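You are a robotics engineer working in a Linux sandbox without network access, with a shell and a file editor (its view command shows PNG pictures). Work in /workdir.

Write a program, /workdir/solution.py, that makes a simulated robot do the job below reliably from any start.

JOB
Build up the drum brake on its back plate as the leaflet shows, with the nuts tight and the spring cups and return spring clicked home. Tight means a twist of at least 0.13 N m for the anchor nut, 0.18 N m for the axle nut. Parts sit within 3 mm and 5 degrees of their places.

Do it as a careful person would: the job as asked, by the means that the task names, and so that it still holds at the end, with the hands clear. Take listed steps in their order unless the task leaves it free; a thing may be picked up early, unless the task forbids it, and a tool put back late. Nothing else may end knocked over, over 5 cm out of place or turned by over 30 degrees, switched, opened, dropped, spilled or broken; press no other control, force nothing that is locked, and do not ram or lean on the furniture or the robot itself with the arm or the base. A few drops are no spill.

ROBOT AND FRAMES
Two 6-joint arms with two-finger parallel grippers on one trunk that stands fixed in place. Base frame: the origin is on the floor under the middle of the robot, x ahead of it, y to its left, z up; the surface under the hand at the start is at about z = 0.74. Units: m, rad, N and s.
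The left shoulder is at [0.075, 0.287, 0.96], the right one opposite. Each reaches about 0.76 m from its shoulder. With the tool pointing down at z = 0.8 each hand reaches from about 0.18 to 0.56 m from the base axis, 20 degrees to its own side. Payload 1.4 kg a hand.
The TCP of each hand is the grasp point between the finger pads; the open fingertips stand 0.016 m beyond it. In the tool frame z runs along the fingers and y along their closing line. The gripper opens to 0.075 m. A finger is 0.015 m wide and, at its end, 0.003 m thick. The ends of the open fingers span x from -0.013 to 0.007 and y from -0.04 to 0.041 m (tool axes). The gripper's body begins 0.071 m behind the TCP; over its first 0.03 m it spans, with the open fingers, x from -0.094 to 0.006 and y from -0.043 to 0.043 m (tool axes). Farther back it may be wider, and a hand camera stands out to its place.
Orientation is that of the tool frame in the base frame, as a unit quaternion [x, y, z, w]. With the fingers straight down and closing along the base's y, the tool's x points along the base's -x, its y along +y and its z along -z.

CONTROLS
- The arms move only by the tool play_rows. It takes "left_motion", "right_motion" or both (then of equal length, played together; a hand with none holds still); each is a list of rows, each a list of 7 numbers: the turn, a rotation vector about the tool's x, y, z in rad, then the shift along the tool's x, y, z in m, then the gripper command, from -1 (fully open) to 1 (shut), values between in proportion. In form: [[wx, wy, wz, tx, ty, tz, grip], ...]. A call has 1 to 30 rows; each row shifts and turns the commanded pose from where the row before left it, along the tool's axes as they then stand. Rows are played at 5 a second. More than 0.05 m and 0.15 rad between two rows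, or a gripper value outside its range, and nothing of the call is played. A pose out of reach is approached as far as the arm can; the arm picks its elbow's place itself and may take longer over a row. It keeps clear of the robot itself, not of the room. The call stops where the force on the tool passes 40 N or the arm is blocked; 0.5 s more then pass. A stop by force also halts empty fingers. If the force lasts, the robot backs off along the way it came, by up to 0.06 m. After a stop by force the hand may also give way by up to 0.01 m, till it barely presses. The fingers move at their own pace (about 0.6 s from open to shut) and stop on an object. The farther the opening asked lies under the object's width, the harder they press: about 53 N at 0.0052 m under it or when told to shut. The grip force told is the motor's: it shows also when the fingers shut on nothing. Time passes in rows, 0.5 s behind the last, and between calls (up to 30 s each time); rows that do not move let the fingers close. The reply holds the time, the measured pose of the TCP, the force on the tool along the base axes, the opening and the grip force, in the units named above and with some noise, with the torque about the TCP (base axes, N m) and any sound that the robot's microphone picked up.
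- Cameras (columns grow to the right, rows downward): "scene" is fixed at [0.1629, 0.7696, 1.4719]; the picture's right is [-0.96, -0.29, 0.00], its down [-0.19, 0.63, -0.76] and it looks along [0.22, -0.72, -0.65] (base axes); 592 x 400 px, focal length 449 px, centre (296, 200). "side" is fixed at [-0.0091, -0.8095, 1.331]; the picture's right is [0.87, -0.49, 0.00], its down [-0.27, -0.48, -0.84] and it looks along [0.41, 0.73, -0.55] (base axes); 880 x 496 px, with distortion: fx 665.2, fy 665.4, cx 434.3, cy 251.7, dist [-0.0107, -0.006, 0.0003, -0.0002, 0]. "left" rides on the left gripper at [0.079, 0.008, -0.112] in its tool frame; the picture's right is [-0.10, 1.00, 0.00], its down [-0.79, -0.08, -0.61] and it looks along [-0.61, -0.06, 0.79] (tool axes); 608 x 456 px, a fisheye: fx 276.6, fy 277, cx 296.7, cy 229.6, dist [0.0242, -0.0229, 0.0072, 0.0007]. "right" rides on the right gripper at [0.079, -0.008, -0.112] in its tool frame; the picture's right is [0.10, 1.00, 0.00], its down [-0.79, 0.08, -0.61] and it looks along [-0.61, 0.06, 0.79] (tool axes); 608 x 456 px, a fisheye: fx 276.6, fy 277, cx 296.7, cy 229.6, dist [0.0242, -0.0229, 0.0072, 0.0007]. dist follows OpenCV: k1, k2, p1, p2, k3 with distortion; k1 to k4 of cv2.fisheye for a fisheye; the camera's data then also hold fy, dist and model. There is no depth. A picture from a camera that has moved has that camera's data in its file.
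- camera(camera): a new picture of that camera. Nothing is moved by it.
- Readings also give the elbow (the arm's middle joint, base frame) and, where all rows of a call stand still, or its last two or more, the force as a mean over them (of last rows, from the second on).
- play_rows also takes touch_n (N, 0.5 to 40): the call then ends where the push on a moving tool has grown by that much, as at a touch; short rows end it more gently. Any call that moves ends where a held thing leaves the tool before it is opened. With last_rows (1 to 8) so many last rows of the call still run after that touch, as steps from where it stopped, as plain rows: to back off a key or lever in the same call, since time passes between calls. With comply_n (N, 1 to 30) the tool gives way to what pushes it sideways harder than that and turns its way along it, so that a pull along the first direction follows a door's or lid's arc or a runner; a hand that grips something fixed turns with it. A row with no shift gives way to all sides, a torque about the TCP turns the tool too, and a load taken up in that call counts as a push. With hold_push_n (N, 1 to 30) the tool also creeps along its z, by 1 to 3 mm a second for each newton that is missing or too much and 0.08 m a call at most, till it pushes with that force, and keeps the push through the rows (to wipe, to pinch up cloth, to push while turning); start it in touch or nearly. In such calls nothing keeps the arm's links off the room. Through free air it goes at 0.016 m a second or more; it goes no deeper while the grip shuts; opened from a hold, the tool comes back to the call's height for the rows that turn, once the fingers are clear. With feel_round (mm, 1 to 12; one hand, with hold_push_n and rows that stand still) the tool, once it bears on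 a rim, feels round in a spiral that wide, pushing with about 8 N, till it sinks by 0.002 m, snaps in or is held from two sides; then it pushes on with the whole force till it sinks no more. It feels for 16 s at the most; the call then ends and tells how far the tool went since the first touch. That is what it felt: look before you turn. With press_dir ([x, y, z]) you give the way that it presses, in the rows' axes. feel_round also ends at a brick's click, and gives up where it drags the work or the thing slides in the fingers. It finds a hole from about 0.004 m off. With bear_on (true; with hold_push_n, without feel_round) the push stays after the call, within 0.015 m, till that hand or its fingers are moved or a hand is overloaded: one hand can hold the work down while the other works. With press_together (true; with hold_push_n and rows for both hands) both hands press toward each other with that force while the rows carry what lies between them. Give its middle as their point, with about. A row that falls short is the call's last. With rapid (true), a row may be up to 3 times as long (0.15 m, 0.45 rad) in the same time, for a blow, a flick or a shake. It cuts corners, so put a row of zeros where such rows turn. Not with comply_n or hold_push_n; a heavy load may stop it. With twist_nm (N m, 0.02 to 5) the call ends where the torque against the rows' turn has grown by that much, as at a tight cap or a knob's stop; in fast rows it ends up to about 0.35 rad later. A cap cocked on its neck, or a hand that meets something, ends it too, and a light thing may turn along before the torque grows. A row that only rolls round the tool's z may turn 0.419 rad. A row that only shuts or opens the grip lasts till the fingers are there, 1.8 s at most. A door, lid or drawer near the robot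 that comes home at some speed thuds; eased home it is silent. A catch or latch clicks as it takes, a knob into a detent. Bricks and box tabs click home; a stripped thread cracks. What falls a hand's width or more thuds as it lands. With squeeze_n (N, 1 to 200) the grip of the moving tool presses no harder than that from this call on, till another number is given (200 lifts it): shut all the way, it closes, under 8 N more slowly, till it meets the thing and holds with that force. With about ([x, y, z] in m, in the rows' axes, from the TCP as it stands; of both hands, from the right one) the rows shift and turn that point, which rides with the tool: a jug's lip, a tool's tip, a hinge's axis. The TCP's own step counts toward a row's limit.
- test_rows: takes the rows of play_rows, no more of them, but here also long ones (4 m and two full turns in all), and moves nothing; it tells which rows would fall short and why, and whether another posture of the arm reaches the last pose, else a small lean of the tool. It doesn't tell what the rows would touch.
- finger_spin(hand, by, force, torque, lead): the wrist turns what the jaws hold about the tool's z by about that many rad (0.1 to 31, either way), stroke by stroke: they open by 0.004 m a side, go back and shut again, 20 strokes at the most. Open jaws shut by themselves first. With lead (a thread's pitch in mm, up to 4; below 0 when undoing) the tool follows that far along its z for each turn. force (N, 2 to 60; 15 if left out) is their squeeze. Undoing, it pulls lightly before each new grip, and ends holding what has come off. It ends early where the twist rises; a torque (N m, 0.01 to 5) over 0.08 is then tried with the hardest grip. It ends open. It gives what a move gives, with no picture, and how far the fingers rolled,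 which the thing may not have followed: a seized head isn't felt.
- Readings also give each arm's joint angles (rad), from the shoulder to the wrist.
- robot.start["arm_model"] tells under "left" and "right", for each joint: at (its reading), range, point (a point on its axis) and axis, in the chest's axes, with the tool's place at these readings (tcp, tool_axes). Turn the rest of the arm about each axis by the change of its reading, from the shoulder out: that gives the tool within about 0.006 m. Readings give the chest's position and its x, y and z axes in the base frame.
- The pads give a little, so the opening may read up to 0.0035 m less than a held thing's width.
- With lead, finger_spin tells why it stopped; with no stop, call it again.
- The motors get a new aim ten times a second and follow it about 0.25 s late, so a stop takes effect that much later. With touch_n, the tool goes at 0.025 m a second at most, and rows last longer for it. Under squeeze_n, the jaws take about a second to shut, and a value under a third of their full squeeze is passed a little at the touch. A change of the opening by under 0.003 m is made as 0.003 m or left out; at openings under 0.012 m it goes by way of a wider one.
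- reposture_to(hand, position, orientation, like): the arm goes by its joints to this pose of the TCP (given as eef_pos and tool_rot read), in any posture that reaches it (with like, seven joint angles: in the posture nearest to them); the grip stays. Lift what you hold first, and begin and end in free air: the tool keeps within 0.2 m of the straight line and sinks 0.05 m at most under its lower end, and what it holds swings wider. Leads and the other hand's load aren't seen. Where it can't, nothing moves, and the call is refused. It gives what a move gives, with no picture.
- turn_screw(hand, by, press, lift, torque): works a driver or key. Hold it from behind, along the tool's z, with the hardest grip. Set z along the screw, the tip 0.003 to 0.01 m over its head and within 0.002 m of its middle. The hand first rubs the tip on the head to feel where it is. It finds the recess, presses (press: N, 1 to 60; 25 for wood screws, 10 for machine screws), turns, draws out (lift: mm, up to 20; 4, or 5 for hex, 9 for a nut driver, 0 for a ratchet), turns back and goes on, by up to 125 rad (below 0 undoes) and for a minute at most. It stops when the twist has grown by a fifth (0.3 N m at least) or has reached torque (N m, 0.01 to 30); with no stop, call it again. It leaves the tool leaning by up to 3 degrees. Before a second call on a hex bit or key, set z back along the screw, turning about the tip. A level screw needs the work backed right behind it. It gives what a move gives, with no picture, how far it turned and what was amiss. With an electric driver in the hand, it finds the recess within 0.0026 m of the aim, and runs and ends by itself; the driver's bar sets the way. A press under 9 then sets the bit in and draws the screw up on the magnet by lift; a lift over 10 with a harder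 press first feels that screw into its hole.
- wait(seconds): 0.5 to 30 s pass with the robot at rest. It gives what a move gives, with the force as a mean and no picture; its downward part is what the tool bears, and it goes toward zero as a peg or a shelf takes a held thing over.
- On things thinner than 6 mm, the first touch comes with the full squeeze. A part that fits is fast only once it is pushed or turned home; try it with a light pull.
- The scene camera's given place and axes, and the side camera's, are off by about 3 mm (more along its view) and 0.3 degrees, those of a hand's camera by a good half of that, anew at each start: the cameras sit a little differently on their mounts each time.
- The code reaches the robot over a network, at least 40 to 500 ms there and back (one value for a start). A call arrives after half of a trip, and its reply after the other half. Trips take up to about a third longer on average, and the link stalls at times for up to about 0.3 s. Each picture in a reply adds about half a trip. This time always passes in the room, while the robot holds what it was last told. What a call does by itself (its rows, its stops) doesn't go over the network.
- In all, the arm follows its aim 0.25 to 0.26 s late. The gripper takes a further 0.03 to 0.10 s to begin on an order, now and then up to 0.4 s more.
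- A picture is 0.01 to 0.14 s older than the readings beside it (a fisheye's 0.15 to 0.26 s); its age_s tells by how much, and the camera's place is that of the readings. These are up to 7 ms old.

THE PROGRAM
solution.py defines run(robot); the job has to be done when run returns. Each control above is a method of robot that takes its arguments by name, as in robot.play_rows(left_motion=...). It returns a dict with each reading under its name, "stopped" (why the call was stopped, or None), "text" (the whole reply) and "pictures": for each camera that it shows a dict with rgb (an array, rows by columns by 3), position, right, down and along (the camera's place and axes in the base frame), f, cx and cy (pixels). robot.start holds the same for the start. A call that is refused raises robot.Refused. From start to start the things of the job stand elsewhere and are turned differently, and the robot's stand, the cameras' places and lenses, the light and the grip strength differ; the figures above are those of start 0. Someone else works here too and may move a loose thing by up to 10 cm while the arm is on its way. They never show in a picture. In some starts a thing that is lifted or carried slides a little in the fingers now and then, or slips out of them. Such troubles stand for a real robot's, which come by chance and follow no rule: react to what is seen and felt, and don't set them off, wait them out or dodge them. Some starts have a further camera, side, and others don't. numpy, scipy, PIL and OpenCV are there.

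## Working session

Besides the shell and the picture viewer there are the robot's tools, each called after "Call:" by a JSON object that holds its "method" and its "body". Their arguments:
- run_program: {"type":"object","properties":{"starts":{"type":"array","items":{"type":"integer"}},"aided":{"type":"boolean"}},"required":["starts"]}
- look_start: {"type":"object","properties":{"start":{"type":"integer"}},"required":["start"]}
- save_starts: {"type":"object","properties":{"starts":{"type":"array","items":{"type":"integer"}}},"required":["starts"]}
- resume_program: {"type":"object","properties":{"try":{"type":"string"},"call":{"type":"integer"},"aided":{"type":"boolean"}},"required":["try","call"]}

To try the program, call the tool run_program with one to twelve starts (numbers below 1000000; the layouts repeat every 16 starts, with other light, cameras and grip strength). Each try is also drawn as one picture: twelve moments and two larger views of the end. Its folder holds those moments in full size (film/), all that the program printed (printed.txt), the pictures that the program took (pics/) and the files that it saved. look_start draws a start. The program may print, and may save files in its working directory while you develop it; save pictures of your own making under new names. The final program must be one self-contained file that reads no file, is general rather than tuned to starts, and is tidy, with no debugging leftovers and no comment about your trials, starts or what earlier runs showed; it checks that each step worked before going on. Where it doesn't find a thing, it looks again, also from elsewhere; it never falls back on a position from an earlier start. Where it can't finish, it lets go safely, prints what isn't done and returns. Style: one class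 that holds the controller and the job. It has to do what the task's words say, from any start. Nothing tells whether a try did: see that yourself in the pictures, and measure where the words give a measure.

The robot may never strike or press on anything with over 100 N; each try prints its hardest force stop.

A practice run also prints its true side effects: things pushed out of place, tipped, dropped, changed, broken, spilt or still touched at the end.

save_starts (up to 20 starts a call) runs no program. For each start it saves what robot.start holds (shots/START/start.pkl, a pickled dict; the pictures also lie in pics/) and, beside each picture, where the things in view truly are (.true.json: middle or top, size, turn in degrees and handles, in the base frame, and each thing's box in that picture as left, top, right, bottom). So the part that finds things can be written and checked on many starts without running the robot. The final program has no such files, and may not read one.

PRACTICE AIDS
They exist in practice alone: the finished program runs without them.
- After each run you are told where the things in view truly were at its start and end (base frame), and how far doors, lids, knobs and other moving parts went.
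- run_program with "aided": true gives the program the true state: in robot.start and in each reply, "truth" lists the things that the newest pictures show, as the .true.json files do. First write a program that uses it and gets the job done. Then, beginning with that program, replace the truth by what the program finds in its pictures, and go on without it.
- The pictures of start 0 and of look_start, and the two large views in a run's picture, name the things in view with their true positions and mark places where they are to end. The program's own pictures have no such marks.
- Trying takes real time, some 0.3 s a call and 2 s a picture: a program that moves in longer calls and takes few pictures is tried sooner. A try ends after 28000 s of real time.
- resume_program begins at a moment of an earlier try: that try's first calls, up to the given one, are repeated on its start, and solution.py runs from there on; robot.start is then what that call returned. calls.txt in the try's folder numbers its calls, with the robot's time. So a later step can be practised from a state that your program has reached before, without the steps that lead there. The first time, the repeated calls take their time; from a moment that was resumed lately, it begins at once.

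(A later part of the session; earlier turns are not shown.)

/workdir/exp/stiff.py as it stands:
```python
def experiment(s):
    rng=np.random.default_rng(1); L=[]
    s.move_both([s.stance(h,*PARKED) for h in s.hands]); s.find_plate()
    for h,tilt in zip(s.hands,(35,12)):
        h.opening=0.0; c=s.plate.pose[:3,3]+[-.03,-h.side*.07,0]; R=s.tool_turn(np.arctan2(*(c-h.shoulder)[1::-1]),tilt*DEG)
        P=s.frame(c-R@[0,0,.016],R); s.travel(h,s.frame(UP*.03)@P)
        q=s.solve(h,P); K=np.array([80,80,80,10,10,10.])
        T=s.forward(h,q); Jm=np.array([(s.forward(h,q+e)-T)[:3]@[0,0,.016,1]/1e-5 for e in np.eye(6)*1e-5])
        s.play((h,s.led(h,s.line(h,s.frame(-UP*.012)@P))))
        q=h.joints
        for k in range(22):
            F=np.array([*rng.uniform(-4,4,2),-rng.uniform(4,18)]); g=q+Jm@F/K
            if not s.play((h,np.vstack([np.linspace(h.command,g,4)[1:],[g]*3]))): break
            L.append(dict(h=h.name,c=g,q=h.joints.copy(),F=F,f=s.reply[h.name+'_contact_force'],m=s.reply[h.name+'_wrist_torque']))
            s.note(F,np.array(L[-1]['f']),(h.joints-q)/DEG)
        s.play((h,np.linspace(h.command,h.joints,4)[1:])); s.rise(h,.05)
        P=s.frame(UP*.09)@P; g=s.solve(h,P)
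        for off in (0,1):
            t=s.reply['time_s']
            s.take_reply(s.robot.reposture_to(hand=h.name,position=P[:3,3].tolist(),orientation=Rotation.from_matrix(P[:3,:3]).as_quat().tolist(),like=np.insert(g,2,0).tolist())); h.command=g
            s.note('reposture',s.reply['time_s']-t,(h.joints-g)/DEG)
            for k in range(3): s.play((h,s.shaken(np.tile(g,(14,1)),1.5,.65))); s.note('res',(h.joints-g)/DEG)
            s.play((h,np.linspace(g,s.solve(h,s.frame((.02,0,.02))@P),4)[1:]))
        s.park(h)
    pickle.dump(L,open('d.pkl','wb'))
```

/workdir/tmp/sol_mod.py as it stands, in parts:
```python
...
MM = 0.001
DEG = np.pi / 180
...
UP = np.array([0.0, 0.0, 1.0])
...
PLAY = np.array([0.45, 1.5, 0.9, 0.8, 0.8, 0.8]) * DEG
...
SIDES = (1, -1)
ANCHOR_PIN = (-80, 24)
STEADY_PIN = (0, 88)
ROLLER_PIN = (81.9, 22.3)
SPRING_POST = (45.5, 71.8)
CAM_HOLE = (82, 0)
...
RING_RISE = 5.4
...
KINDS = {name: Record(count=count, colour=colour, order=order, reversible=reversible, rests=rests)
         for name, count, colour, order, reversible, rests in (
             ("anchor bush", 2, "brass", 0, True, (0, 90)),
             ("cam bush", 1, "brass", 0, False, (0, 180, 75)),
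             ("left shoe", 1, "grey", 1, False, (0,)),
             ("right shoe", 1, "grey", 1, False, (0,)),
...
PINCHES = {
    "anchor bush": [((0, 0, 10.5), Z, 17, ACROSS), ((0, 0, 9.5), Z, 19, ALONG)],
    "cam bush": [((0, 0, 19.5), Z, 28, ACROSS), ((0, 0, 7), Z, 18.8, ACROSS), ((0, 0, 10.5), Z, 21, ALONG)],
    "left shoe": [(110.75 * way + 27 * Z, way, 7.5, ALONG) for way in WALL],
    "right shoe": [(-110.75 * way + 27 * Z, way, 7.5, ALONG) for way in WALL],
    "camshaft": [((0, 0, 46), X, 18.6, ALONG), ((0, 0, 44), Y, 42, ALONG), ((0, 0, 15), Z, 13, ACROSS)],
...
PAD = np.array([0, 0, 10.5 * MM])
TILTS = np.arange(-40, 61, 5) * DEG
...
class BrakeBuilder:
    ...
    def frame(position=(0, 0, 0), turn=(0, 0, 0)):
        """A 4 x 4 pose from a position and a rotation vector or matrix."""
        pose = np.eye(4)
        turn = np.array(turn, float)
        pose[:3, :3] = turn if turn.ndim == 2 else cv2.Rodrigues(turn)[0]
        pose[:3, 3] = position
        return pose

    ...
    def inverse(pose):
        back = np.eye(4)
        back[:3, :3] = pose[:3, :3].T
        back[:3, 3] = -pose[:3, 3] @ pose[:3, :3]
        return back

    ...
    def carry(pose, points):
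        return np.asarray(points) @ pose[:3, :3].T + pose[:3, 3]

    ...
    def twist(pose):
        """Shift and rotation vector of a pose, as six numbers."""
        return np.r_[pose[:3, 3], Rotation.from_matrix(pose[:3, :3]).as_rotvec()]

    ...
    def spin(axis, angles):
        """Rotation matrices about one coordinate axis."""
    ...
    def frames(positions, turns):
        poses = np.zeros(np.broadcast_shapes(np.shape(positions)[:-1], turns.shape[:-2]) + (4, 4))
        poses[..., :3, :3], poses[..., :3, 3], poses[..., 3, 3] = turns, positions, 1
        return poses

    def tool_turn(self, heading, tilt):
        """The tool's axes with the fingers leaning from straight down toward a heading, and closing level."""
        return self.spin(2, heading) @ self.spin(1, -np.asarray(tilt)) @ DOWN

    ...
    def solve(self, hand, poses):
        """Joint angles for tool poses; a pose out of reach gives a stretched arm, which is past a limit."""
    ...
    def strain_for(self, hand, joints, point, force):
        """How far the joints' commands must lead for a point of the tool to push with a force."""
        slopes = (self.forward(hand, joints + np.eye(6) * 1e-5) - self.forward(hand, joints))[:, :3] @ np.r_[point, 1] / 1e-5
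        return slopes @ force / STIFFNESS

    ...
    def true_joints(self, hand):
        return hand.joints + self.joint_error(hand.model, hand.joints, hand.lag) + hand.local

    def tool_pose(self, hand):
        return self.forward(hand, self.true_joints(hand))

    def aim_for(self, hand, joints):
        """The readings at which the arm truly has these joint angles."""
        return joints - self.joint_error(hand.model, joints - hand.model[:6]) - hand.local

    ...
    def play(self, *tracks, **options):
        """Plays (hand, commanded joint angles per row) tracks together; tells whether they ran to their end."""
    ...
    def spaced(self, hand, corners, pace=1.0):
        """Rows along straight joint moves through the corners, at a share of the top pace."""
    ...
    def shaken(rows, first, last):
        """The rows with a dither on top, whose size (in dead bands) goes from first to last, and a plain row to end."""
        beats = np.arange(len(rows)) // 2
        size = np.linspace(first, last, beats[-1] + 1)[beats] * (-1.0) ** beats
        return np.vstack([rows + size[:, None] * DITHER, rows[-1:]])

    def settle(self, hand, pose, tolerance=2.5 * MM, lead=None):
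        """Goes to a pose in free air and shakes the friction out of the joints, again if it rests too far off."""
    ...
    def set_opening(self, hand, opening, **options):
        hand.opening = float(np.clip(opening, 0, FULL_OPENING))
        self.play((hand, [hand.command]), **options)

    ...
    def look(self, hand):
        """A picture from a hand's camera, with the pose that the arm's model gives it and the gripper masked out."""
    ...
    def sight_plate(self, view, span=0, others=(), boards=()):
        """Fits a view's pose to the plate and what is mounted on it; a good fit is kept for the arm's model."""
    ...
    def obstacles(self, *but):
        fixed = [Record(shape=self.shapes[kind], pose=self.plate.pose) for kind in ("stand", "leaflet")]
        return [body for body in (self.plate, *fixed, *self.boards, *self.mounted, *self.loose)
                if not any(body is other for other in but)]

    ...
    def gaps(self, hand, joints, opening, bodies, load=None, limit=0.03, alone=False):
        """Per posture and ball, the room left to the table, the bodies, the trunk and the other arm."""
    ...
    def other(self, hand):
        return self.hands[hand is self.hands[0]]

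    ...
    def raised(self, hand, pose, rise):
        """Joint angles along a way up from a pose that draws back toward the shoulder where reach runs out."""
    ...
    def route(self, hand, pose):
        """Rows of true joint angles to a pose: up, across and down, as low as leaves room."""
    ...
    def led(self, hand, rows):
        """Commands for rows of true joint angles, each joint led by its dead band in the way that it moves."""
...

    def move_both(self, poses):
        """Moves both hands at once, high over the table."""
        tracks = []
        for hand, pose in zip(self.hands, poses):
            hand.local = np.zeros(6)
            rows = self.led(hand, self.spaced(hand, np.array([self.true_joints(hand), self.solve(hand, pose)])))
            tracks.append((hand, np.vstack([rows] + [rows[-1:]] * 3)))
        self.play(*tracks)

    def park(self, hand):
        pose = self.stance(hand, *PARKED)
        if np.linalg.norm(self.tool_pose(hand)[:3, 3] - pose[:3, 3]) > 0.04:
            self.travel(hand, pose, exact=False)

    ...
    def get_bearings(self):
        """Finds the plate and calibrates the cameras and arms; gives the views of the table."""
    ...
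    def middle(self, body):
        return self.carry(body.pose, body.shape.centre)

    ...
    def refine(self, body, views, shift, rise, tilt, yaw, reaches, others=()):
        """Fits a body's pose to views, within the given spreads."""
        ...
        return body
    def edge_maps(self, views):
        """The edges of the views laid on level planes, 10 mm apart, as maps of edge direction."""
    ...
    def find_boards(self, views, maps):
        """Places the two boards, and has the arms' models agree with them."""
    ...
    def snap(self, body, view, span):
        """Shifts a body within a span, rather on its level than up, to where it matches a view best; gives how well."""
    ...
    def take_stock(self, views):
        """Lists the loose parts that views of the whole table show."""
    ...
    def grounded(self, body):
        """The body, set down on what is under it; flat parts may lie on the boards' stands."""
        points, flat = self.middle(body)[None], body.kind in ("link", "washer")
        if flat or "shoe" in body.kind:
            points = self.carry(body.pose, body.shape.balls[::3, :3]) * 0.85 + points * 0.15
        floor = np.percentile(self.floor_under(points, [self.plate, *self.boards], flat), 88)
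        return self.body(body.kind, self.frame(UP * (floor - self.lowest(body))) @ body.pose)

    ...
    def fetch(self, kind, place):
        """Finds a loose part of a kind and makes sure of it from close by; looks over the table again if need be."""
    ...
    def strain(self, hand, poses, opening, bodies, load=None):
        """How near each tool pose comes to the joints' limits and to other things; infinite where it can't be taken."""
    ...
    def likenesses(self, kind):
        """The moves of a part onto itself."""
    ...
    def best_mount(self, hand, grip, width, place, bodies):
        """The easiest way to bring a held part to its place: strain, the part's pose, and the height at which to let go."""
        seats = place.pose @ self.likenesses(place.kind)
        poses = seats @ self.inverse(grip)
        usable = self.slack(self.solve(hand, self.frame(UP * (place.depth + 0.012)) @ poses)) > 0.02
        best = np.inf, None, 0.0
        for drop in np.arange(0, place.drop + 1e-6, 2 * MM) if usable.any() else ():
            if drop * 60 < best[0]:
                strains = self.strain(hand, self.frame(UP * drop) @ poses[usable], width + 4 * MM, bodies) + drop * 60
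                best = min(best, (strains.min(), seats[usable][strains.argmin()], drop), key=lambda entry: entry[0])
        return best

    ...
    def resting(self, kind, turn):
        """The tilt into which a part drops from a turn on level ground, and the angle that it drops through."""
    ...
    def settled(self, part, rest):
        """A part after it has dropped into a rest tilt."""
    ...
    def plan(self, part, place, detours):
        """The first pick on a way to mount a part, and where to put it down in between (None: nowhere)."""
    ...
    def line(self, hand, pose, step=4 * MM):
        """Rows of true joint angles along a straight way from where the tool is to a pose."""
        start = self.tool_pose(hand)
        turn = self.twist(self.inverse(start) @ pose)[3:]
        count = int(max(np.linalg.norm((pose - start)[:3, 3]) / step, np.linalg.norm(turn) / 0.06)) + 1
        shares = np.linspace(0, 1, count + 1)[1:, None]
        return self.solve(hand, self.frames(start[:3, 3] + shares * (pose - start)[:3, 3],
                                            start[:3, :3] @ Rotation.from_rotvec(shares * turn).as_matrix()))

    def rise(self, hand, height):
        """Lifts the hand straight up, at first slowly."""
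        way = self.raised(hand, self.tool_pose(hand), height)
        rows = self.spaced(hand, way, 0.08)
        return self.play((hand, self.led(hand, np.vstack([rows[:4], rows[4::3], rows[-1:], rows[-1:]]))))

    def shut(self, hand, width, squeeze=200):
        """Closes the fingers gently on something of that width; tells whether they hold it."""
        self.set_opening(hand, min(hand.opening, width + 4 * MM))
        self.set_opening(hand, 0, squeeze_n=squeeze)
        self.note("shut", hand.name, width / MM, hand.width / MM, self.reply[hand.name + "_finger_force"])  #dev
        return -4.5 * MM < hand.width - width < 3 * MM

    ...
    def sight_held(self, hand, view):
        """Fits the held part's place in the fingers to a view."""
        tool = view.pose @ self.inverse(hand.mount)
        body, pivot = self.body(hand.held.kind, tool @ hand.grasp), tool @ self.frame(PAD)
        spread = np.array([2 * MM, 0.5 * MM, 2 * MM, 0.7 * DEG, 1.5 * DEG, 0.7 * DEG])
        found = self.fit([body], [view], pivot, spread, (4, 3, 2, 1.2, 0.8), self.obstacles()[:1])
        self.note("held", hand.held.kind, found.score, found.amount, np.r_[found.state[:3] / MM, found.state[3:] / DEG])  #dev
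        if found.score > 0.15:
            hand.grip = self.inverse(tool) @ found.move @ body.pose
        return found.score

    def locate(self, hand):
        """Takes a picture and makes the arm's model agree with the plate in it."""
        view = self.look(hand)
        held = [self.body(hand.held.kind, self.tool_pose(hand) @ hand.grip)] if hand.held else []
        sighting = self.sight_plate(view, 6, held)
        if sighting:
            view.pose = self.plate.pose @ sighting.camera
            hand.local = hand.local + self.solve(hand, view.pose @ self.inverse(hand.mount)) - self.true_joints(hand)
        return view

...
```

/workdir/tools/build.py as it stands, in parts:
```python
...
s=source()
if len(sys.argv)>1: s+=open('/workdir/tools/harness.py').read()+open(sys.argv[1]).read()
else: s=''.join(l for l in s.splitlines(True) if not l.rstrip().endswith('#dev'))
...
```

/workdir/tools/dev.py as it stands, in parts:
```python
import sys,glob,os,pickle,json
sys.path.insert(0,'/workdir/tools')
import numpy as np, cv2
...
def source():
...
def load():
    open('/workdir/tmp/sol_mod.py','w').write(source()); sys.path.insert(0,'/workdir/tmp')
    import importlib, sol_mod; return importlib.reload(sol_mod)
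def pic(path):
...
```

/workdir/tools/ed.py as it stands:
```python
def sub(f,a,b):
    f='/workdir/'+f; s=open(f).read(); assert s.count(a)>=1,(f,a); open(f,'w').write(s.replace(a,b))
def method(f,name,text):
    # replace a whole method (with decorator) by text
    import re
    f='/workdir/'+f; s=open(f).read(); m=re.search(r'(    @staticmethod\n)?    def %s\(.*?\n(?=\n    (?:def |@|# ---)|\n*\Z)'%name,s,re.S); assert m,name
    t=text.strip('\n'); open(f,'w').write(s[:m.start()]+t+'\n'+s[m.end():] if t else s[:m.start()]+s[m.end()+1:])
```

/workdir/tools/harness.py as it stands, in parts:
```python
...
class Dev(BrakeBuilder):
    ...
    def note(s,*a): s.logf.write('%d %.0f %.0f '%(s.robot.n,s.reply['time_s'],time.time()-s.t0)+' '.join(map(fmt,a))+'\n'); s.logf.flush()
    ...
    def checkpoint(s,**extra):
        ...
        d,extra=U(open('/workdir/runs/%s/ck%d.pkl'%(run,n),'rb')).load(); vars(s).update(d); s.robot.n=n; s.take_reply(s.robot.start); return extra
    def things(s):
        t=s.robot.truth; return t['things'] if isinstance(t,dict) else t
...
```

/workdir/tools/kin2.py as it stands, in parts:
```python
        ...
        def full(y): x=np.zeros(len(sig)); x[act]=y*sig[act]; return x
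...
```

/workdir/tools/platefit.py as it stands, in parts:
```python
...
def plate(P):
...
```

View /workdir/tmp/m.png

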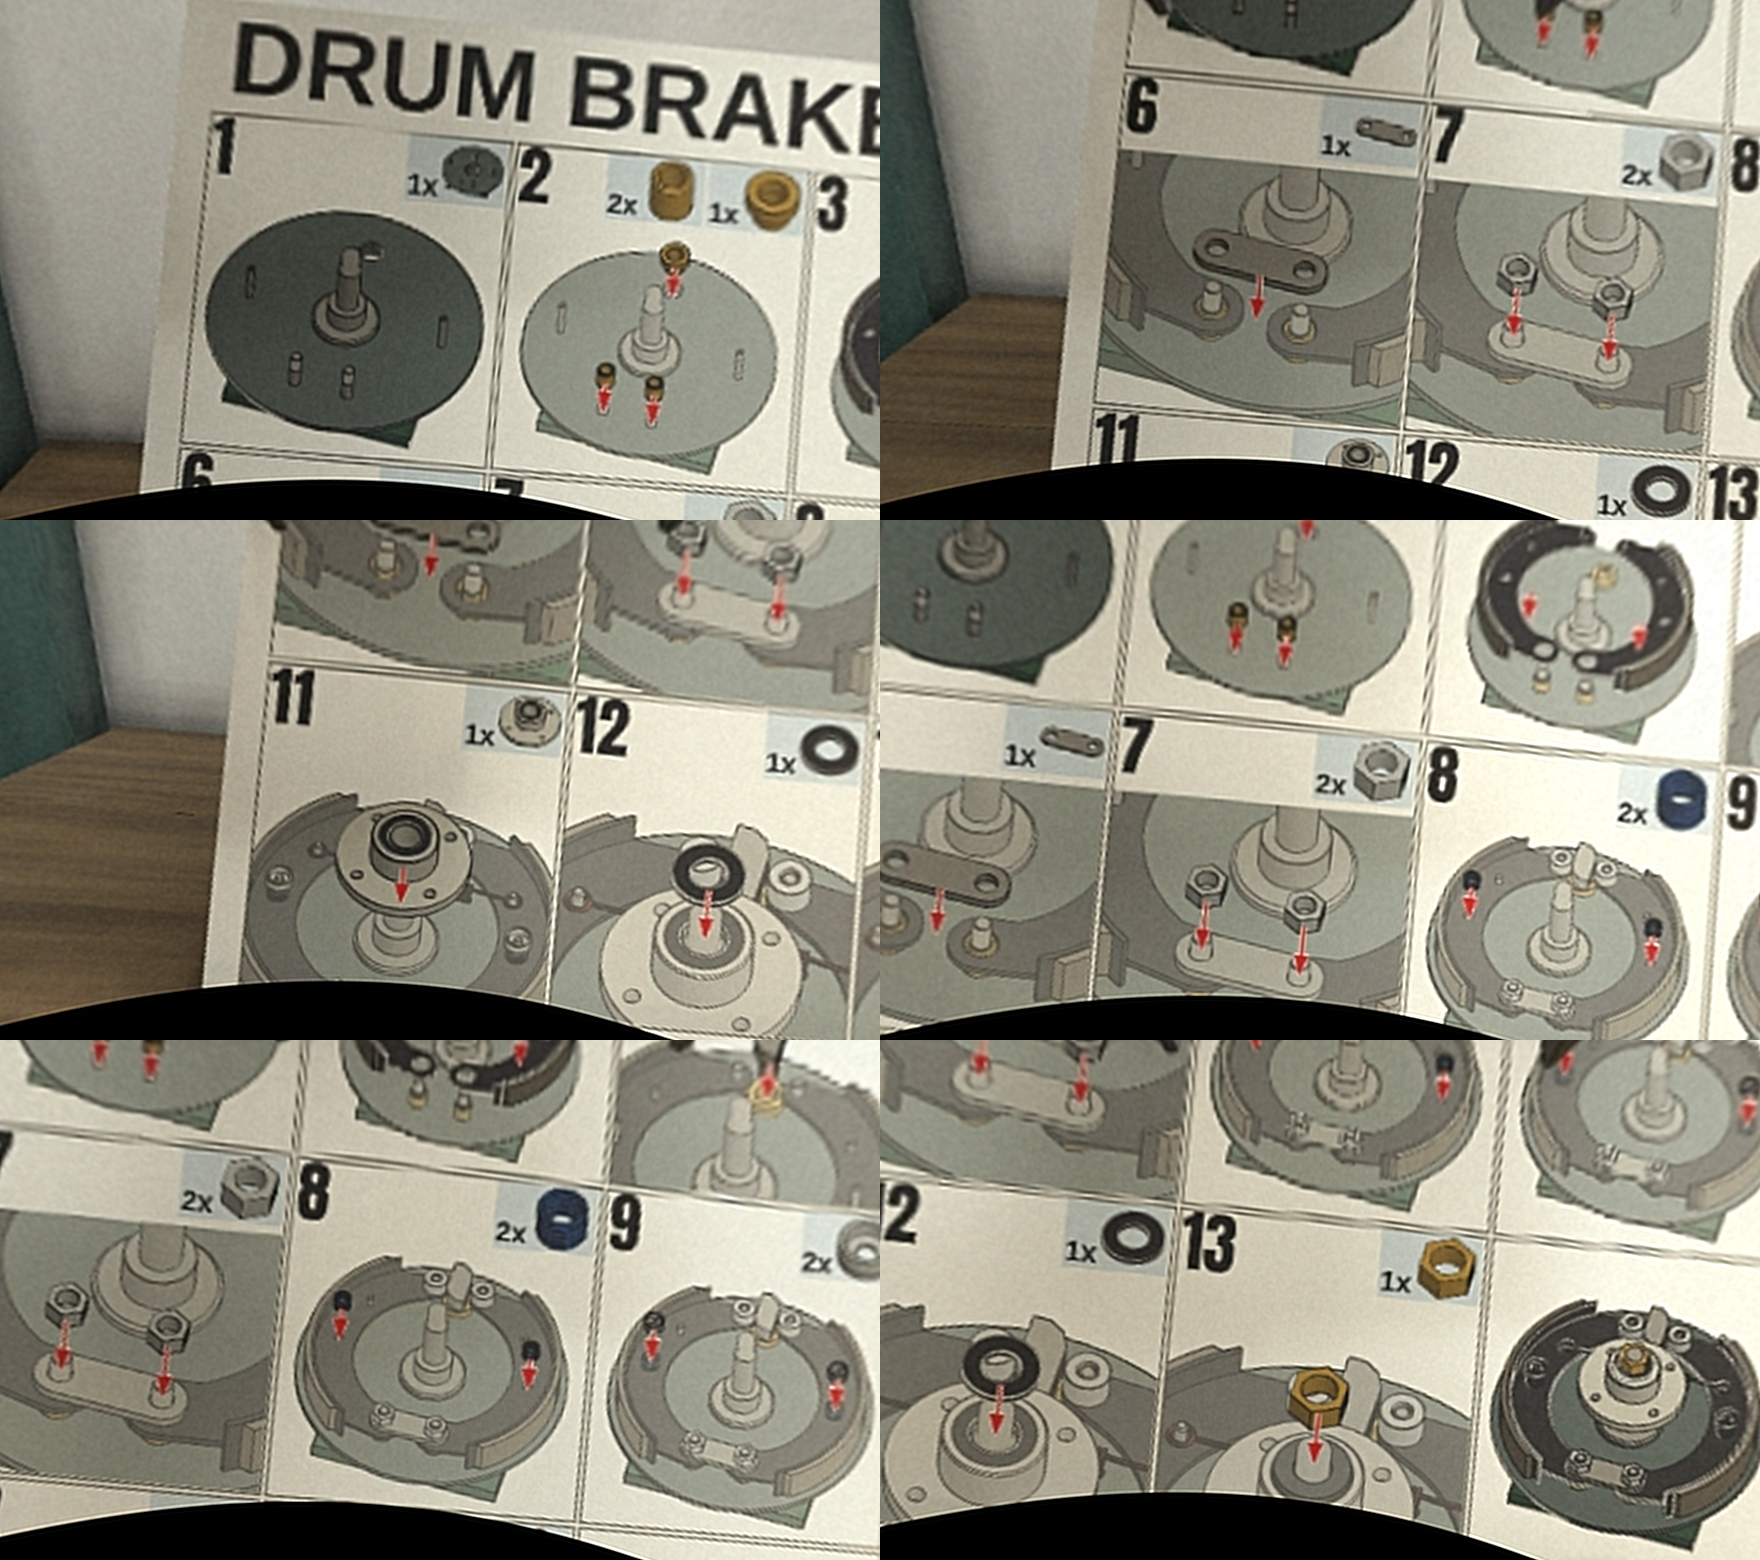

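```bash
cd /workdir; cat > src/80_handle.py <<'EOF'

    # ------------------------------------------------------------------ taking and leaving parts

    def line(self, hand, pose, step=4 * MM):
        """Rows of true joint angles along a straight way from where the tool is to a pose."""
        start = self.tool_pose(hand)
        turn = self.twist(self.inverse(start) @ pose)[3:]
        count = int(max(np.linalg.norm((pose - start)[:3, 3]) / step, np.linalg.norm(turn) / 0.06)) + 1
        shares = np.linspace(0, 1, count + 1)[1:, None]
        return self.solve(hand, self.frames(start[:3, 3] + shares * (pose - start)[:3, 3],
                                            start[:3, :3] @ Rotation.from_rotvec(shares * turn).as_matrix()))

    def rise(self, hand, height):
        """Lifts the hand straight up, at first slowly."""
        rows = self.spaced(hand, self.raised(hand, self.tool_pose(hand), height), 0.08)
        self.glide((hand, np.vstack([rows[:4], rows[4::3], rows[-1:]])))

    def shut(self, hand, width, squeeze=200):
        """Closes the fingers gently on something of that width; tells whether they hold it."""
        if hand.opening > width + 8 * MM:
            self.set_opening(hand, width + 4 * MM)
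        self.set_opening(hand, 0, squeeze_n=squeeze)
        self.note("shut", hand.name, width / MM, hand.width / MM, self.reply[hand.name + "_finger_force"])  #dev
        return -4 * MM < hand.width - width < 2 * MM

    def resight(self, hand, part):
        """Corrects a loose part's pose by a picture from just above; tells whether it still lies there."""
        view, fit = self.look(hand), self.body(part.kind, part.pose.copy())
        self.snap(fit, view, 0.009)
        yaw = 0.05 if KINDS[part.kind].order or abs(part.pose[2, 2]) < 0.9 else 0
        self.refine(fit, [view], 2 * MM, 1.3 * MM, 0.005, yaw, (2, 1.2, 0.8), self.obstacles(part))
        self.note("resight", part.kind, fit.score, (fit.pose - part.pose)[:3, 3] / MM)  #dev
        there = fit.score > 0.13 and np.linalg.norm(self.middle(fit) - self.middle(part)) < 9 * MM
        part.pose = fit.pose if there else part.pose
        return there

    def take(self, part, pick):
        """Looks at a part once more, grips it and lifts it; tells whether the hand has it."""
        hand, part.seen = pick.hand, False
        self.park(self.other(hand))
        self.tag = "take " + part.kind  #dev
        hand.opening = pick.opening
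        self.travel(hand, self.frame(UP * 0.026) @ pick.pose)
        if not self.resight(hand, part):
            return False
        pose = part.pose @ self.inverse(pick.grip)
        self.settle(hand, pose, 2 * MM, self.led(hand, self.line(hand, pose)))
        if self.shut(hand, pick.width):
            self.loose = [other for other in self.loose if other is not part]
            hand.held, hand.hold, hand.grip = part, hand.width, pick.grip.copy()
            hand.grip[[0, 2], 3] = (self.inverse(self.tool_pose(hand)) @ part.pose)[[0, 2], 3]
            hand.grasp = hand.grip
        else:
            self.set_opening(hand, pick.opening)
        self.rise(hand, 0.04)
        return self.holding(hand)

    def holding(self, hand):
        """Whether the hand still has its part; one that is gone is listed where it may have fallen."""
        if hand.held and hand.width < hand.hold - 3.5 * MM:
            self.note("LOST", hand.held.kind, hand.width / MM)  #dev
            self.list_loose(self.grounded(self.body(hand.held.kind, self.tool_pose(hand) @ hand.grip)))
            hand.held = None
        return hand.held is not None

    def list_loose(self, part):
        part.seen, part.odds = False, {part.kind: 1.0}
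        self.loose.append(part)

    def sight_held(self, hand, view):
        """Fits the held part's place in the fingers to a view."""
        tool = view.pose @ self.inverse(hand.mount)
        body, pivot = self.body(hand.held.kind, tool @ hand.grasp), tool @ self.frame(PAD)
        spread = np.array([2 * MM, 0.5 * MM, 2 * MM, 0.7 * DEG, 1.5 * DEG, 0.7 * DEG])
        found = self.fit([body], [view], pivot, spread, (4, 3, 2, 1.2, 0.8), self.obstacles()[:1])
        self.note("held", hand.held.kind, found.score, found.amount, np.r_[found.state[:3] / MM, found.state[3:] / DEG])  #dev
        if found.score > 0.15:
            hand.grip = self.inverse(tool) @ found.move @ body.pose
        return found.score

    def locate(self, hand):
        """Takes a picture and makes the arm's model agree with the plate in it."""
        view = self.look(hand)
        held = [self.body(hand.held.kind, self.tool_pose(hand) @ hand.grip)] if hand.held else []
        sighting = self.sight_plate(view, 6, held)
        if sighting:
            view.pose = self.plate.pose @ sighting.camera
            hand.local = hand.local + self.solve(hand, view.pose @ self.inverse(hand.mount)) - self.true_joints(hand)
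        return view

    def let_go(self, hand):
        """Opens the fingers as wide as there is room for, and draws the hand up."""
        joints, others = self.true_joints(hand)[None], self.obstacles()
        rooms = {}
        for spare in np.array([16, 12, 8, 5]) * MM:
            room, fingers = self.gaps(hand, joints + self.solve(hand, self.frame(UP * 2 * MM) @ self.tool_pose(hand)) - joints[0],
                                      hand.width + spare, others, limit=0.003, alone=True)
            rooms[spare] = room[0, fingers].min() + 0.1 * spare
        self.set_opening(hand, hand.width + max(rooms, key=rooms.get))
        hand.held = None
        self.rise(hand, 0.035)

    def set_down(self, hand, pose):
        """Stands the held part on what is under a pose and lists it as loose again."""
        kind = hand.held.kind
        place = Record(kind=kind, pose=pose, foot=self.shapes[kind].centre)
        self.tag = "set down " + kind  #dev
        self.travel(hand, self.over(hand, place, UP * 0.015))
        if self.holding(hand):
            self.sight_held(hand, self.look(hand))
            self.settle(hand, self.over(hand, place, UP * 5 * MM))
            self.work(hand, [self.pushing(hand, place, UP * z * MM, push=-UP * (z < 0)) for z in (4, 3, 2, 1, 0, -1, -1.5, -1.5, -1.5)])
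            self.relax(hand)
        if self.holding(hand):
            self.let_go(hand)
            part = self.body(kind, pose)
            self.list_loose(self.settled(part, self.resting(kind, pose[:3, :3])[0]))

    # ------------------------------------------------------------------ fitting parts by feel

    def over(self, hand, place, shift, turn=(0, 0, 0)):
        """The tool's pose with the held part shifted from its place, and turned about its foot."""
        foot = self.carry(place.pose, place.foot)
        return self.frame(foot + shift, turn) @ self.frame(-foot) @ place.pose @ self.inverse(hand.grip)

    def offset(self, hand, place):
        """How far the held part's foot is from its place."""
        return self.carry(self.tool_pose(hand) @ hand.grip, place.foot) - self.carry(place.pose, place.foot)

    def pushing(self, hand, place, shift, turn=(0, 0, 0), push=(0, 0, 0)):
        """The command at which the part, shifted and turned from its place, pushes with a force at its foot."""
        joints = self.aim_for(hand, self.solve(hand, self.over(hand, place, shift, turn)))
        return joints + self.strain_for(hand, joints, self.carry(hand.grip, place.foot), np.asarray(push, float))

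    def work(self, hand, rows, dither=1.15, **options):
        """Plays commands in touch with the work, with a dither that keeps the joints from sticking."""
        return self.play((hand, self.shaken(np.array(rows), dither, dither)), **options)

    def relax(self, hand):
        """Takes the push off the hand, where it is."""
        self.play((hand, np.linspace(hand.command, hand.joints, 4)[1:]))

    def line_up(self, hand, place):
        """Brings the held part just over its place, by sight; tells whether the hand still has it."""
        self.travel(hand, self.over(hand, place, UP * (place.levels[0] + 0.012)))
        for last in (False, True):
            if self.holding(hand):
                self.sight_held(hand, self.locate(hand))
                self.note("offset", (self.offset(hand, place) - UP * place.levels[0]) / MM)  #dev
                if not last:
                    self.settle(hand, self.over(hand, place, UP * (place.levels[0] + 6 * MM)))
        return self.holding(hand)

    def sweeps(self, hand, place, level):
        """The ways in which the leaning part can be swept onto its place, the best first."""
        ahead = self.over(hand, place, UP * level)[:3, 0] * [-1, -1, 0] * np.sign(place.lean)
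        ahead /= np.linalg.norm(ahead)
        ways = place.ways or [ahead, -ahead, np.cross(UP, ahead), np.cross(ahead, UP)]
        poses = [self.over(hand, place, UP * level - way * 4 * MM, np.cross(way, UP) * place.lean) for way in ways]
        strains = self.strain(hand, np.array(poses), hand.width, self.obstacles()) + 0.15 * np.arange(len(ways))
        return [ways[index] for index in np.argsort(strains)[:max(1, np.isfinite(strains).sum())]]

    def thread(self, hand, place, mouth, way):
        """Leans the part, sweeps it along a way over a pin's top or a hole's mouth until it catches, and rights it."""
        turn, start = np.cross(way, UP) * place.lean, mouth - way * 4 * MM
        self.settle(hand, self.over(hand, place, start + UP * 5 * MM, turn), 3 * MM)
        self.work(hand, [self.pushing(hand, place, start + UP * z * MM, turn) for z in (4, 3, 2, 1, 0, -1, -2, -2)]
                  + [self.pushing(hand, place, start - UP * 2 * MM, turn, -UP * 3)] * 4, 1.3)
        self.note("touched", (self.offset(hand, place) - mouth) / MM, way)  #dev
        shares = np.minimum(np.linspace(0, 1.3, 14), 1)
        self.work(hand, [self.pushing(hand, place, start + (mouth - start) * share - UP * 3 * MM, turn, way * 3 * share - UP * 4)
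                         for share in shares]
                  + [self.pushing(hand, place, mouth - UP * (3 + 3 * share) * MM, turn * (1 - share), way * (3 - 3 * share ** 3) - UP * 4)
                     for share in shares], 1.1)
        self.note("swept", (self.offset(hand, place) - mouth) / MM)  #dev

    def lower(self, hand, place, height):
        """Lets the part down along its pin to a height over its place."""
        here = self.offset(hand, place)
        heights = np.r_[np.arange(here[2], height, -2.5 * MM)[1:], np.full(5, height)]
        self.work(hand, [self.pushing(hand, place, np.r_[here[:2], z], push=-UP * 2) for z in heights], 1.3)
        self.note("lowered", self.offset(hand, place) / MM, height / MM)  #dev

    def wiggle(self, hand, place, push):
        """Pushes the part to all four sides; gives the middle of where it went and how far apart that was."""
        here, ends = self.offset(hand, place), []
        ahead = self.tool_pose(hand)[:3, 1] * [1, 1, 0]
        for way in (np.cross(ahead, UP), np.cross(UP, ahead), ahead, -ahead):
            self.work(hand, [self.pushing(hand, place, here, push=way * 2.5 * share - UP * push) for share in (0.3, 0.7, 1, 1, 1, 1)], 1.0)
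            ends.append(self.offset(hand, place))
        centre, apart = np.mean(ends, axis=0), max(np.linalg.norm((ends[0] - ends[1])[:2]), np.linalg.norm((ends[2] - ends[3])[:2]))
        self.work(hand, [self.pushing(hand, place, centre, push=-UP * push)] * 4)
        self.note("wiggled", centre / MM, apart / MM, *(np.array(ends) - centre) / MM)  #dev
        return centre, apart

    def stir(self, hand, place, height, push=4):
        """Presses the part down while it is moved round and twisted a little, so that it drops into its seat."""
        here = np.r_[self.offset(hand, place)[:2], height]
        steps = np.arange(56)
        size = np.minimum(np.minimum(steps + 1, steps[::-1]) / 8, 1)
        self.work(hand, [self.pushing(hand, place, here, UP * 3.5 * DEG * share * np.sin(step * 0.27),
                                      np.array([np.cos(step * 0.65), np.sin(step * 0.65), 0]) * 2.5 * share - UP * push)
                         for step, share in zip(steps, size)], 1.0)
        self.note("stirred", self.offset(hand, place) / MM)  #dev

    def draw_up(self, hand, place, height):
        """Draws the part back up along its pin."""
        here = self.offset(hand, place)
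        self.work(hand, [self.pushing(hand, place, np.r_[here[:2], z]) for z in np.r_[np.arange(here[2], height, 2.5 * MM), height]], 1.3)

    def engage(self, hand, place, level, floor):
        """Gets the part onto a pin or step that it meets at a level, and down to a floor; tells whether it is on."""
        ways = self.sweeps(hand, place, level)
        for attempt, slip in enumerate(np.array([0, 0, 4, -4, 0, 0] if level == place.levels[0] else [0] * 4) * MM):
            ahead = self.tool_pose(hand)[:3, 0] * [1, 1, 0]
            self.thread(hand, place, UP * level + slip * ahead / np.linalg.norm(ahead), ways[attempt % len(ways)])
            probe = max(floor, level - 12 * MM)
            self.lower(hand, place, probe)
            if not self.holding(hand):
                return False
            if self.offset(hand, place)[2] < max(probe + 3.5 * MM, (probe + level) / 2):
                centre, apart = self.wiggle(hand, place, 1)
                if apart < 8 * MM + place.play and np.linalg.norm(centre[:2]) < 9 * MM:
                    if floor < probe:
                        self.lower(hand, place, floor)
                    return True
            self.draw_up(hand, place, level + 8 * MM)
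            if not self.holding(hand):
                return False
            self.sight_held(hand, self.locate(hand))
        return False

    def put_on(self, hand, place):
        """Puts the held part onto its place, short of letting go; tells whether it is on."""
        self.tag = "mount " + place.kind  #dev
        self.sight_held(hand, self.look(hand))
        _, seat, drop = self.best_mount(hand, hand.grip, hand.width, place, self.obstacles())
        if seat is None:
            return False
        if seat[2, 2] < 0:
            flip = self.likenesses(place.kind)[len(self.likenesses(place.kind)) // 2]
            seat, hand.grip, hand.grasp = seat @ flip, hand.grip @ flip, hand.grasp @ flip
        place.pose = seat
        floors = [level + 6 * MM for level in place.levels[1:]] + [drop]
        return self.line_up(hand, place) and all(self.engage(hand, place, *stage) for stage in zip(place.levels, floors))
EOF
cat > src/90_job.py <<'EOF'

    # ------------------------------------------------------------------ the job

    def place(self, kind, spot, levels, drop, lean=10, play=0, on=None, yaw=0, foot=(0, 0, 0), ways=()):
        """Where a part belongs, on the plate or on another part; lengths in mm, angles in degrees.

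        It meets its pins at the levels over that place, and may be let go from the drop. Its foot is swept on with
        the lean, along any way or one of those given, and then has that much more play than a close fit."""
        base = next((part for part in self.mounted if part.kind == on), self.plate)
        return Record(kind=kind, pose=base.pose @ self.frame(np.multiply(spot, MM), (0, 0, yaw * DEG)), levels=np.multiply(levels, MM),
                      drop=drop * MM, lean=lean * DEG, play=play * MM, foot=np.multiply(foot, MM), ways=list(ways))

    def places(self):
        """The places of the parts, in the leaflet's order."""
        shoes = dict(zip(SIDES, ("left shoe", "right shoe")))
        anchor, steady, roller = ({side: np.multiply(pin, (1, side)) for side in SIDES} for pin in (ANCHOR_PIN, STEADY_PIN, ROLLER_PIN))
        yield from (self.place("anchor bush", (*anchor[side], 0), [36], 10) for side in SIDES)
        yield self.place("cam bush", (*CAM_HOLE, -17), [17], 10, -8)
        yield from (self.place(shoes[side], (0, 0, 0), [25], 0, 9, 2, foot=(*steady[side], 15), ways=[-side * Y]) for side in SIDES)
        yield self.place("camshaft", (*CAM_HOLE, -20.4), [24.4], 16, -9, 2, yaw=90)
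        yield from (self.place("roller", (*roller[side], 19), [12.5], 8, 10, 4, shoes[side]) for side in SIDES)
        yield self.place("link", (ANCHOR_PIN[0], 0, 19), [17], 10, 10, 1, ways=[X, -X])
        yield from (self.place("anchor nut", (*anchor[side], 24), [12], 4) for side in SIDES)
        yield from (self.place("steady spring", (*steady[side], 19), [21], 10, 6, 5) for side in SIDES)
        yield from (self.place("cup", (*steady[side], 30), [10], 0) for side in SIDES)
        yield self.place("return spring", (SPRING_POST[0], 0, 20.05 - RING_RISE), [9.5], 0, 8, 4, ways=[X, -X])
        yield self.place("hub", (0, 0, 26), [70, 48], 4, 6, 5)
        yield self.place("washer", (0, 0, 78), [18], 8, 10, 1)
        yield self.place("axle nut", (0, 0, 82.2), [13.8], 4)

    def check(self, hand, place):
        """Looks at a part that has been put on; gives it as it is seen to sit."""
        self.tag = "check " + place.kind  #dev
        view, part = self.locate(hand), self.body(place.kind, place.pose.copy())
        yaw = 0.05 if KINDS[place.kind].order else 0
        self.refine(part, [view], 1 * MM, 2 * MM, 0.02 if "shoe" in place.kind else 0.005, yaw, (3, 2, 1.2, 0.8), self.obstacles())
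        gap = self.twist(self.inverse(place.pose) @ part.pose)
        self.note("check", part.kind, part.score, part.amount, gap[:3] / MM, gap[3:] / DEG)  #dev
        return part

    def bring(self, place):
        """Gets the part for a place into a hand, in a grip from which it can be mounted; gives that hand."""
        for _ in range(8):
            part = self.fetch(place.kind, place)
            if part is None:
                return None
            pick, stage = self.plan(part, place, 1)
            pick, stage = (pick, stage) if pick else self.plan(part, place, 2)
            self.note("plan", part.kind, pick and (pick.hand.name, round(pick.strain, 2), round(np.arcsin(pick.pose[2, 0]) / DEG)), stage is not None)  #dev
            if pick is None:
                return None
            if self.take(part, pick):
                if stage is None:
                    return pick.hand
                self.set_down(pick.hand, stage)
        return None
EOF
python - <<'EOF'
import sys; sys.path.insert(0,'/workdir/tools')
from ed import *
sub('src/70_plan.py','place.depth + 0.012','place.levels[0] + 0.012')
method('src/50_move.py','travel','''
    def glide(self, *tracks):
        """Plays (hand, true joint angles per row) tracks through free air.

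        What the hands then lag by beyond their dead bands is load or drift, and is taken into their commands."""
        self.play(*[(hand, self.led(hand, np.vstack([rows] + [rows[-1:]] * 2))) for hand, rows in tracks])
        for hand, _ in tracks:
            hand.command = hand.joints + hand.lag * PLAY

    def travel(self, hand, pose, exact=True):
        """Goes to a pose by a free way; exactly, or within a few millimetres."""
        hand.local = np.zeros(6)
        rows = self.route(hand, pose)
        if exact:
            self.settle(hand, pose, lead=self.led(hand, rows))
        else:
            self.glide((hand, rows))
''')
method('src/50_move.py','move_both','''
    def move_both(self, poses):
        """Moves both hands at once, high over the table."""
        tracks = []
        for hand, pose in zip(self.hands, poses):
            hand.local = np.zeros(6)
            rows = self.spaced(hand, np.array([self.true_joints(hand), self.solve(hand, pose)]))
            tracks.append((hand, np.vstack([rows, rows[-1:]])))
        self.glide(*tracks)
''')
sub('tools/dev.py',"""    open('/workdir/tmp/sol_mod.py','w').write(source()); sys.path.insert(0,'/workdir/tmp')
    import importlib, sol_mod; return importlib.reload(sol_mod)""","""    import types; p='/tmp/sol_mod_%d.py'%os.getpid(); open(p,'w').write(source()); m=types.ModuleType('sol_mod'); sys.modules['sol_mod']=m
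    exec(compile(source(),p,'exec'),m.__dict__); return m""")
sub('tools/harness.py',"    def things(s):","""    def tr(s,point,r=.03):
        T=[t for t in (s.things() or []) if np.linalg.norm(np.array(t['centre'])-point)<r] if s.robot.truth else []
        for t in T: s.note('  TRUE',t['name'],(np.array(t['centre'])-point)/MM,t.get('tilt'),t.get('turn'))
    def things(s):""")
EOF
python - <<'EOF'
import json; d=json.load(open('/workdir/shots/1/pics/000_side.true.json')); print(str(d)[:900])
EOF
grep -h -v -E "^(#|time_s|left joints|right joints)" runs/01[345]_*/replies.txt | cut -c1-150 | sed 's/[0-9.-]\+/N/g' | sort | uniq -c | sort -rn | head
```

```text
{'time_s': 0.0, 'things': [{'name': 'anchor bush', 'centre': [0.274, 0.209, 0.75], 'size': [0.017, 0.017, 0.019], 'yaw': -126.0, 'tilt': 0, 'foot_top_z': [0.74, 0.759], 'box': [443, 350, 456, 368]}, {'name': 'left trailer brakeshoe', 'centre': [0.582, 0.321, 0.763], 'size': [0.108, 0.193, 0.034], 'yaw': -132.0, 'tilt': 8, 'foot_top_z': [0.736, 0.789], 'box': [195, 312, 281, 388]}, {'name': 'cam roller', 'centre': [0.513, 0.123, 0.747], 'size': [0.021, 0.021, 0.014], 'yaw': 142.0, 'tilt': 0, 'foot_top_z': [0.74, 0.754], 'box': [334, 304, 346, 312]}, {'name': 'blue steady spring', 'centre': [0.48, 0.175, 0.759], 'size': [0.016, 0.015, 0.014], 'yaw': -90.0, 'tilt': 0, 'foot_top_z': [0.752, 0.766], 'box': [336, 314, 346, 325]}, {'name': 'anchor bush', 'centre': [0.304, -0.116, 0.75], 'size': [0.017, 0.017, 0.019], 'yaw': 6.0, 'tilt': 0, 'foot_top_z': [0.74, 0.759], 'box': [487, 270, 496, 281
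    105 stops so far: N
     63 stops so far: N, the hardest at N N
     21 the right tool went since the first touch: [N, N, N]
     18 the left tool went since the first touch: [N, N, N]
      4 right hand out of reach, approached as far as the arm can: row N (row N: joint N at its end (N is at the shoulder); short by N m and N rad)
      2 stopped in row N (right hand): it sank and bears again, or is held from two sides; the commanded pose is now the measured one
      2 stopped in row N (left hand): the arm was blocked (hand on something outside); the commanded pose is now the measured one
      1 stopped in row N (right hand): the force on the tool passed its limit at N N (the readings are from after the stop); the commanded pose is now the m
```

```bash
cd /workdir; cat > src/85_fasten.py <<'EOF'

    # ------------------------------------------------------------------ nuts and clips

    def spanner(self, point, headings, tilt):
        """The tool poses that pinch at a point."""
        turns = self.tool_turn(np.asarray(headings), tilt)
        return self.frames(point - turns @ PAD, turns)

    def swings(self, hand, place, tilts):
        """The ranges of heading, whole flats wide, through which a hand can turn a nut; the best first."""
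        width, bodies, options = PINCHES[place.kind][0][2] * MM, self.obstacles(), []
        point = self.carry(place.pose, self.shapes[place.kind].high * UP)
        headings = np.arctan2(*(point - hand.shoulder)[1::-1]) + np.arange(-120, 121, 5) * DEG
        for tilt in tilts:
            strains = np.max([self.strain(hand, self.spanner(point + UP * rise, headings, tilt), width + 14 * MM, bodies)
                              for rise in (3 * MM, place.levels[0])], axis=0)
            for flats in (1, 2, 3):
                worst = np.lib.stride_tricks.sliding_window_view(strains, 12 * flats + 1).max(1)
                options.append(Record(hand=hand, tilt=tilt, end=headings[worst.argmin()], span=flats * 60 * DEG, cost=worst.min() + 1.2 / flats))
        return sorted((option for option in options if np.isfinite(option.cost)), key=lambda option: option.cost)

    def heading(self, pose):
        return np.arctan2(-pose[0, 1], pose[1, 1])
EOF
cat > exp/seq1.py <<'EOF'
def get(s,p):
    for k in range(2):
        h=s.bring(p)
        if h: return h
def simple(s,p):
    h=s.bring(p)
    if not h: s.note('NO PART',p.kind); return
    ok=s.put_on(h,p); s.note('PUT',p.kind,ok)
    if not ok: s.look(h); s.checkpoint(place=p); raise SystemError('not on')
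    if 'shoe' in p.kind:
        s.look(h); s.tr(s.middle(s.body(p.kind,p.pose))); s.stir(h,p,0.); s.look(h); s.tr(s.middle(s.body(p.kind,p.pose)))
    if p.kind in('cup','return spring'):
        s.checkpoint(place=p); here=s.offset(h,p)
        for f in (4,7,10,13,16,19,22):
            ok=s.work(h,[s.pushing(h,p,here,push=-UP*(f-3+3*w)) for w in (.3,.6,1,1,1,1)],.8); s.note('press',f,ok,s.offset(h,p)/MM,np.array(s.reply[h.name+'_contact_force']),'click' in s.reply['text'])
            if 'click' in s.reply['text'] or not ok: break
    s.relax(h); s.let_go(h); part=s.check(h,p); s.tr(s.middle(s.body(p.kind,p.pose))); s.mounted.append(part if 'shoe' in p.kind else s.body(p.kind,p.pose)); s.checkpoint()
def nut(s,p,most=22):
    h=s.bring(p)
    if not h: s.note('NO PART',p.kind); return
    s.tag='nut'; s.sight_held(h,s.look(h)); _,seat,drop=s.best_mount(h,h.grip,h.width,p,s.obstacles())
    if seat[2,2]<0:
        flip=s.likenesses(p.kind)[24]; seat,h.grip,h.grasp=seat@flip,h.grip@flip,h.grasp@flip
    p.pose=seat; T=s.over(h,p,np.zeros(3)); tilt=np.arcsin(-T[:2,0]@[np.cos(s.heading(T)),np.sin(s.heading(T))]); tilt=np.arctan2(-T[2,0],-T[2,2])
    sw=s.swings(h,p,[tilt]); s.note('swings',tilt/DEG,[(round(o.end/DEG),round(o.span/DEG),round(o.cost,2)) for o in sw])
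    sw=(sw or s.swings(h,p,TILTS))[0]; p.pose=p.pose@s.frame(turn=UP*(sw.end+sw.span-s.heading(T)))
    s.line_up(h,p); L=p.levels[0]; c=p.pose[:3,3]; mid=s.middle(s.body(p.kind,p.pose)); s.checkpoint(place=p,swing=sw)
    s.thread(h,p,UP*L,s.sweeps(h,p,L)[0]); s.lower(h,p,L-7*MM); s.sight_held(h,s.locate(h)); s.note('seen',s.offset(h,p)/MM); s.tr(mid)
    centre,apart=s.wiggle(h,p,2); s.checkpoint(place=p,swing=sw,centre=centre)
    width=h.width; pad=s.carry(s.tool_pose(h),PAD); pad[:2]+=(centre-s.offset(h,p))[:2]; n=int(sw.span/DEG/7)
    for k in range(most):
        heads=sw.end+sw.span*np.linspace(1,0,n+1); J=s.aim_for(h,s.solve(h,s.spanner(pad,heads,sw.tilt))); z0=s.carry(s.tool_pose(h),PAD)[2]
        rows=[j+s.strain_for(h,j,PAD,-UP*2.) for j in J]; ok=s.work(h,rows+rows[-1:]*2,1.0); T=s.tool_pose(h)
        s.note('stroke',k,ok,'lag %.1f'%((s.heading(T)-sw.end)/DEG),'w %.1f'%(h.width/MM),(s.carry(T,PAD)-c)/MM,'dz %.1f'%((s.carry(T,PAD)[2]-z0)/MM),np.array(s.reply[h.name+'_wrist_torque']),np.array(s.reply[h.name+'_contact_force']))
        tight=(s.heading(T)-sw.end)>8*DEG or not ok
        s.relax(h); s.set_opening(h,width+16*MM); h.held=None
        v=s.locate(h); s.tr(mid); b=s.body(p.kind,s.frame(c+UP*(centre[2]-(0))  ,s.spin(2,sw.end+np.pi/2))); b.pose[2,3]=getattr(s,'zn',b.pose[2,3]) if k else b.pose[2,3]
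        s.refine(b,[v],.7*MM,2*MM,0,.1,(3,2,1.2,.8),s.obstacles()); s.zn=b.pose[2,3]; s.note('  nut seen',b.score,(b.pose[:3,3]-c)/MM)
        if tight: s.checkpoint(place=p,swing=sw,centre=centre); break
        pad=np.r_[c[:2],s.zn+s.shapes[p.kind].high[2]-3.5*MM]
        back=s.spanner(pad,heads[::-1],sw.tilt); s.settle(h,back[-1],3*MM,s.led(h,s.solve(h,back))); s.shut(h,width)
    s.set_opening(h,width+16*MM); s.rise(h,.035); s.look(h); s.tr(mid); s.mounted.append(s.body(p.kind,s.frame(np.r_[c[:2],s.zn],s.spin(2,sw.end+np.pi/2)))); s.checkpoint()
def experiment(s):
    s.tag='survey'; V=s.get_bearings(); s.find_boards(V,s.edge_maps(V)); s.take_stock(V); V=None; s.checkpoint()
    L=LAYOUT(s); s.note('layout',L)
    for i,p in enumerate(s.places()):
        if s.reply['time_s']>1500: break
        if L==6 and i not in(8,9,18) or L==11 and i not in (11,13,16,17,18): continue
        s.note('=====',i,p.kind)
        (nut if 'nut' in p.kind else simple)(s,p)
EOF
python - <<'EOF'
import pickle,numpy as np
out={}
for i in range(16):
    st=pickle.load(open('/workdir/shots/%d/start.pkl'%i,'rb')); print(i,np.round(st['left_eef_pos'],3),np.round(st['right_eef_pos'],3))
EOF
cat shots/*/pics/000_scene.true.json | head -c 0; ls shots
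```

```text
0 [0.252 0.107 1.025] [ 0.295 -0.152  1.025]
1 [0.258 0.095 1.025] [ 0.251 -0.108  1.024]
2 [0.279 0.444 1.023] [ 0.295 -0.164  1.03 ]
3 [0.307 0.297 1.022] [ 0.283 -0.276  1.024]
4 [0.306 0.301 1.02 ] [ 0.236 -0.492  1.022]
5 [0.306 0.304 1.02 ] [ 0.283 -0.173  1.024]
6 [0.308 0.296 1.021] [ 0.306 -0.25   1.024]
7 [0.282 0.436 1.022] [ 0.293 -0.156  1.025]
8 [0.306 0.302 1.022] [ 0.299 -0.172  1.025]
9 [0.273 0.448 1.022] [ 0.25  -0.476  1.022]
10 [0.307 0.302 1.021] [ 0.216 -0.513  1.023]
11 [0.291 0.161 1.027] [ 0.397 -0.304  0.883]
12 [0.307 0.301 1.02 ] [ 0.226 -0.5    1.024]
13 [0.278 0.446 1.022] [ 0.298 -0.147  1.025]
14 [0.275 0.439 1.018] [ 0.246 -0.486  1.027]
15 [0.276 0.442 1.022] [ 0.246 -0.48   1.022]
0
1
10
11
12
13
14
15
2
3
4
5
6
7
8
9
```

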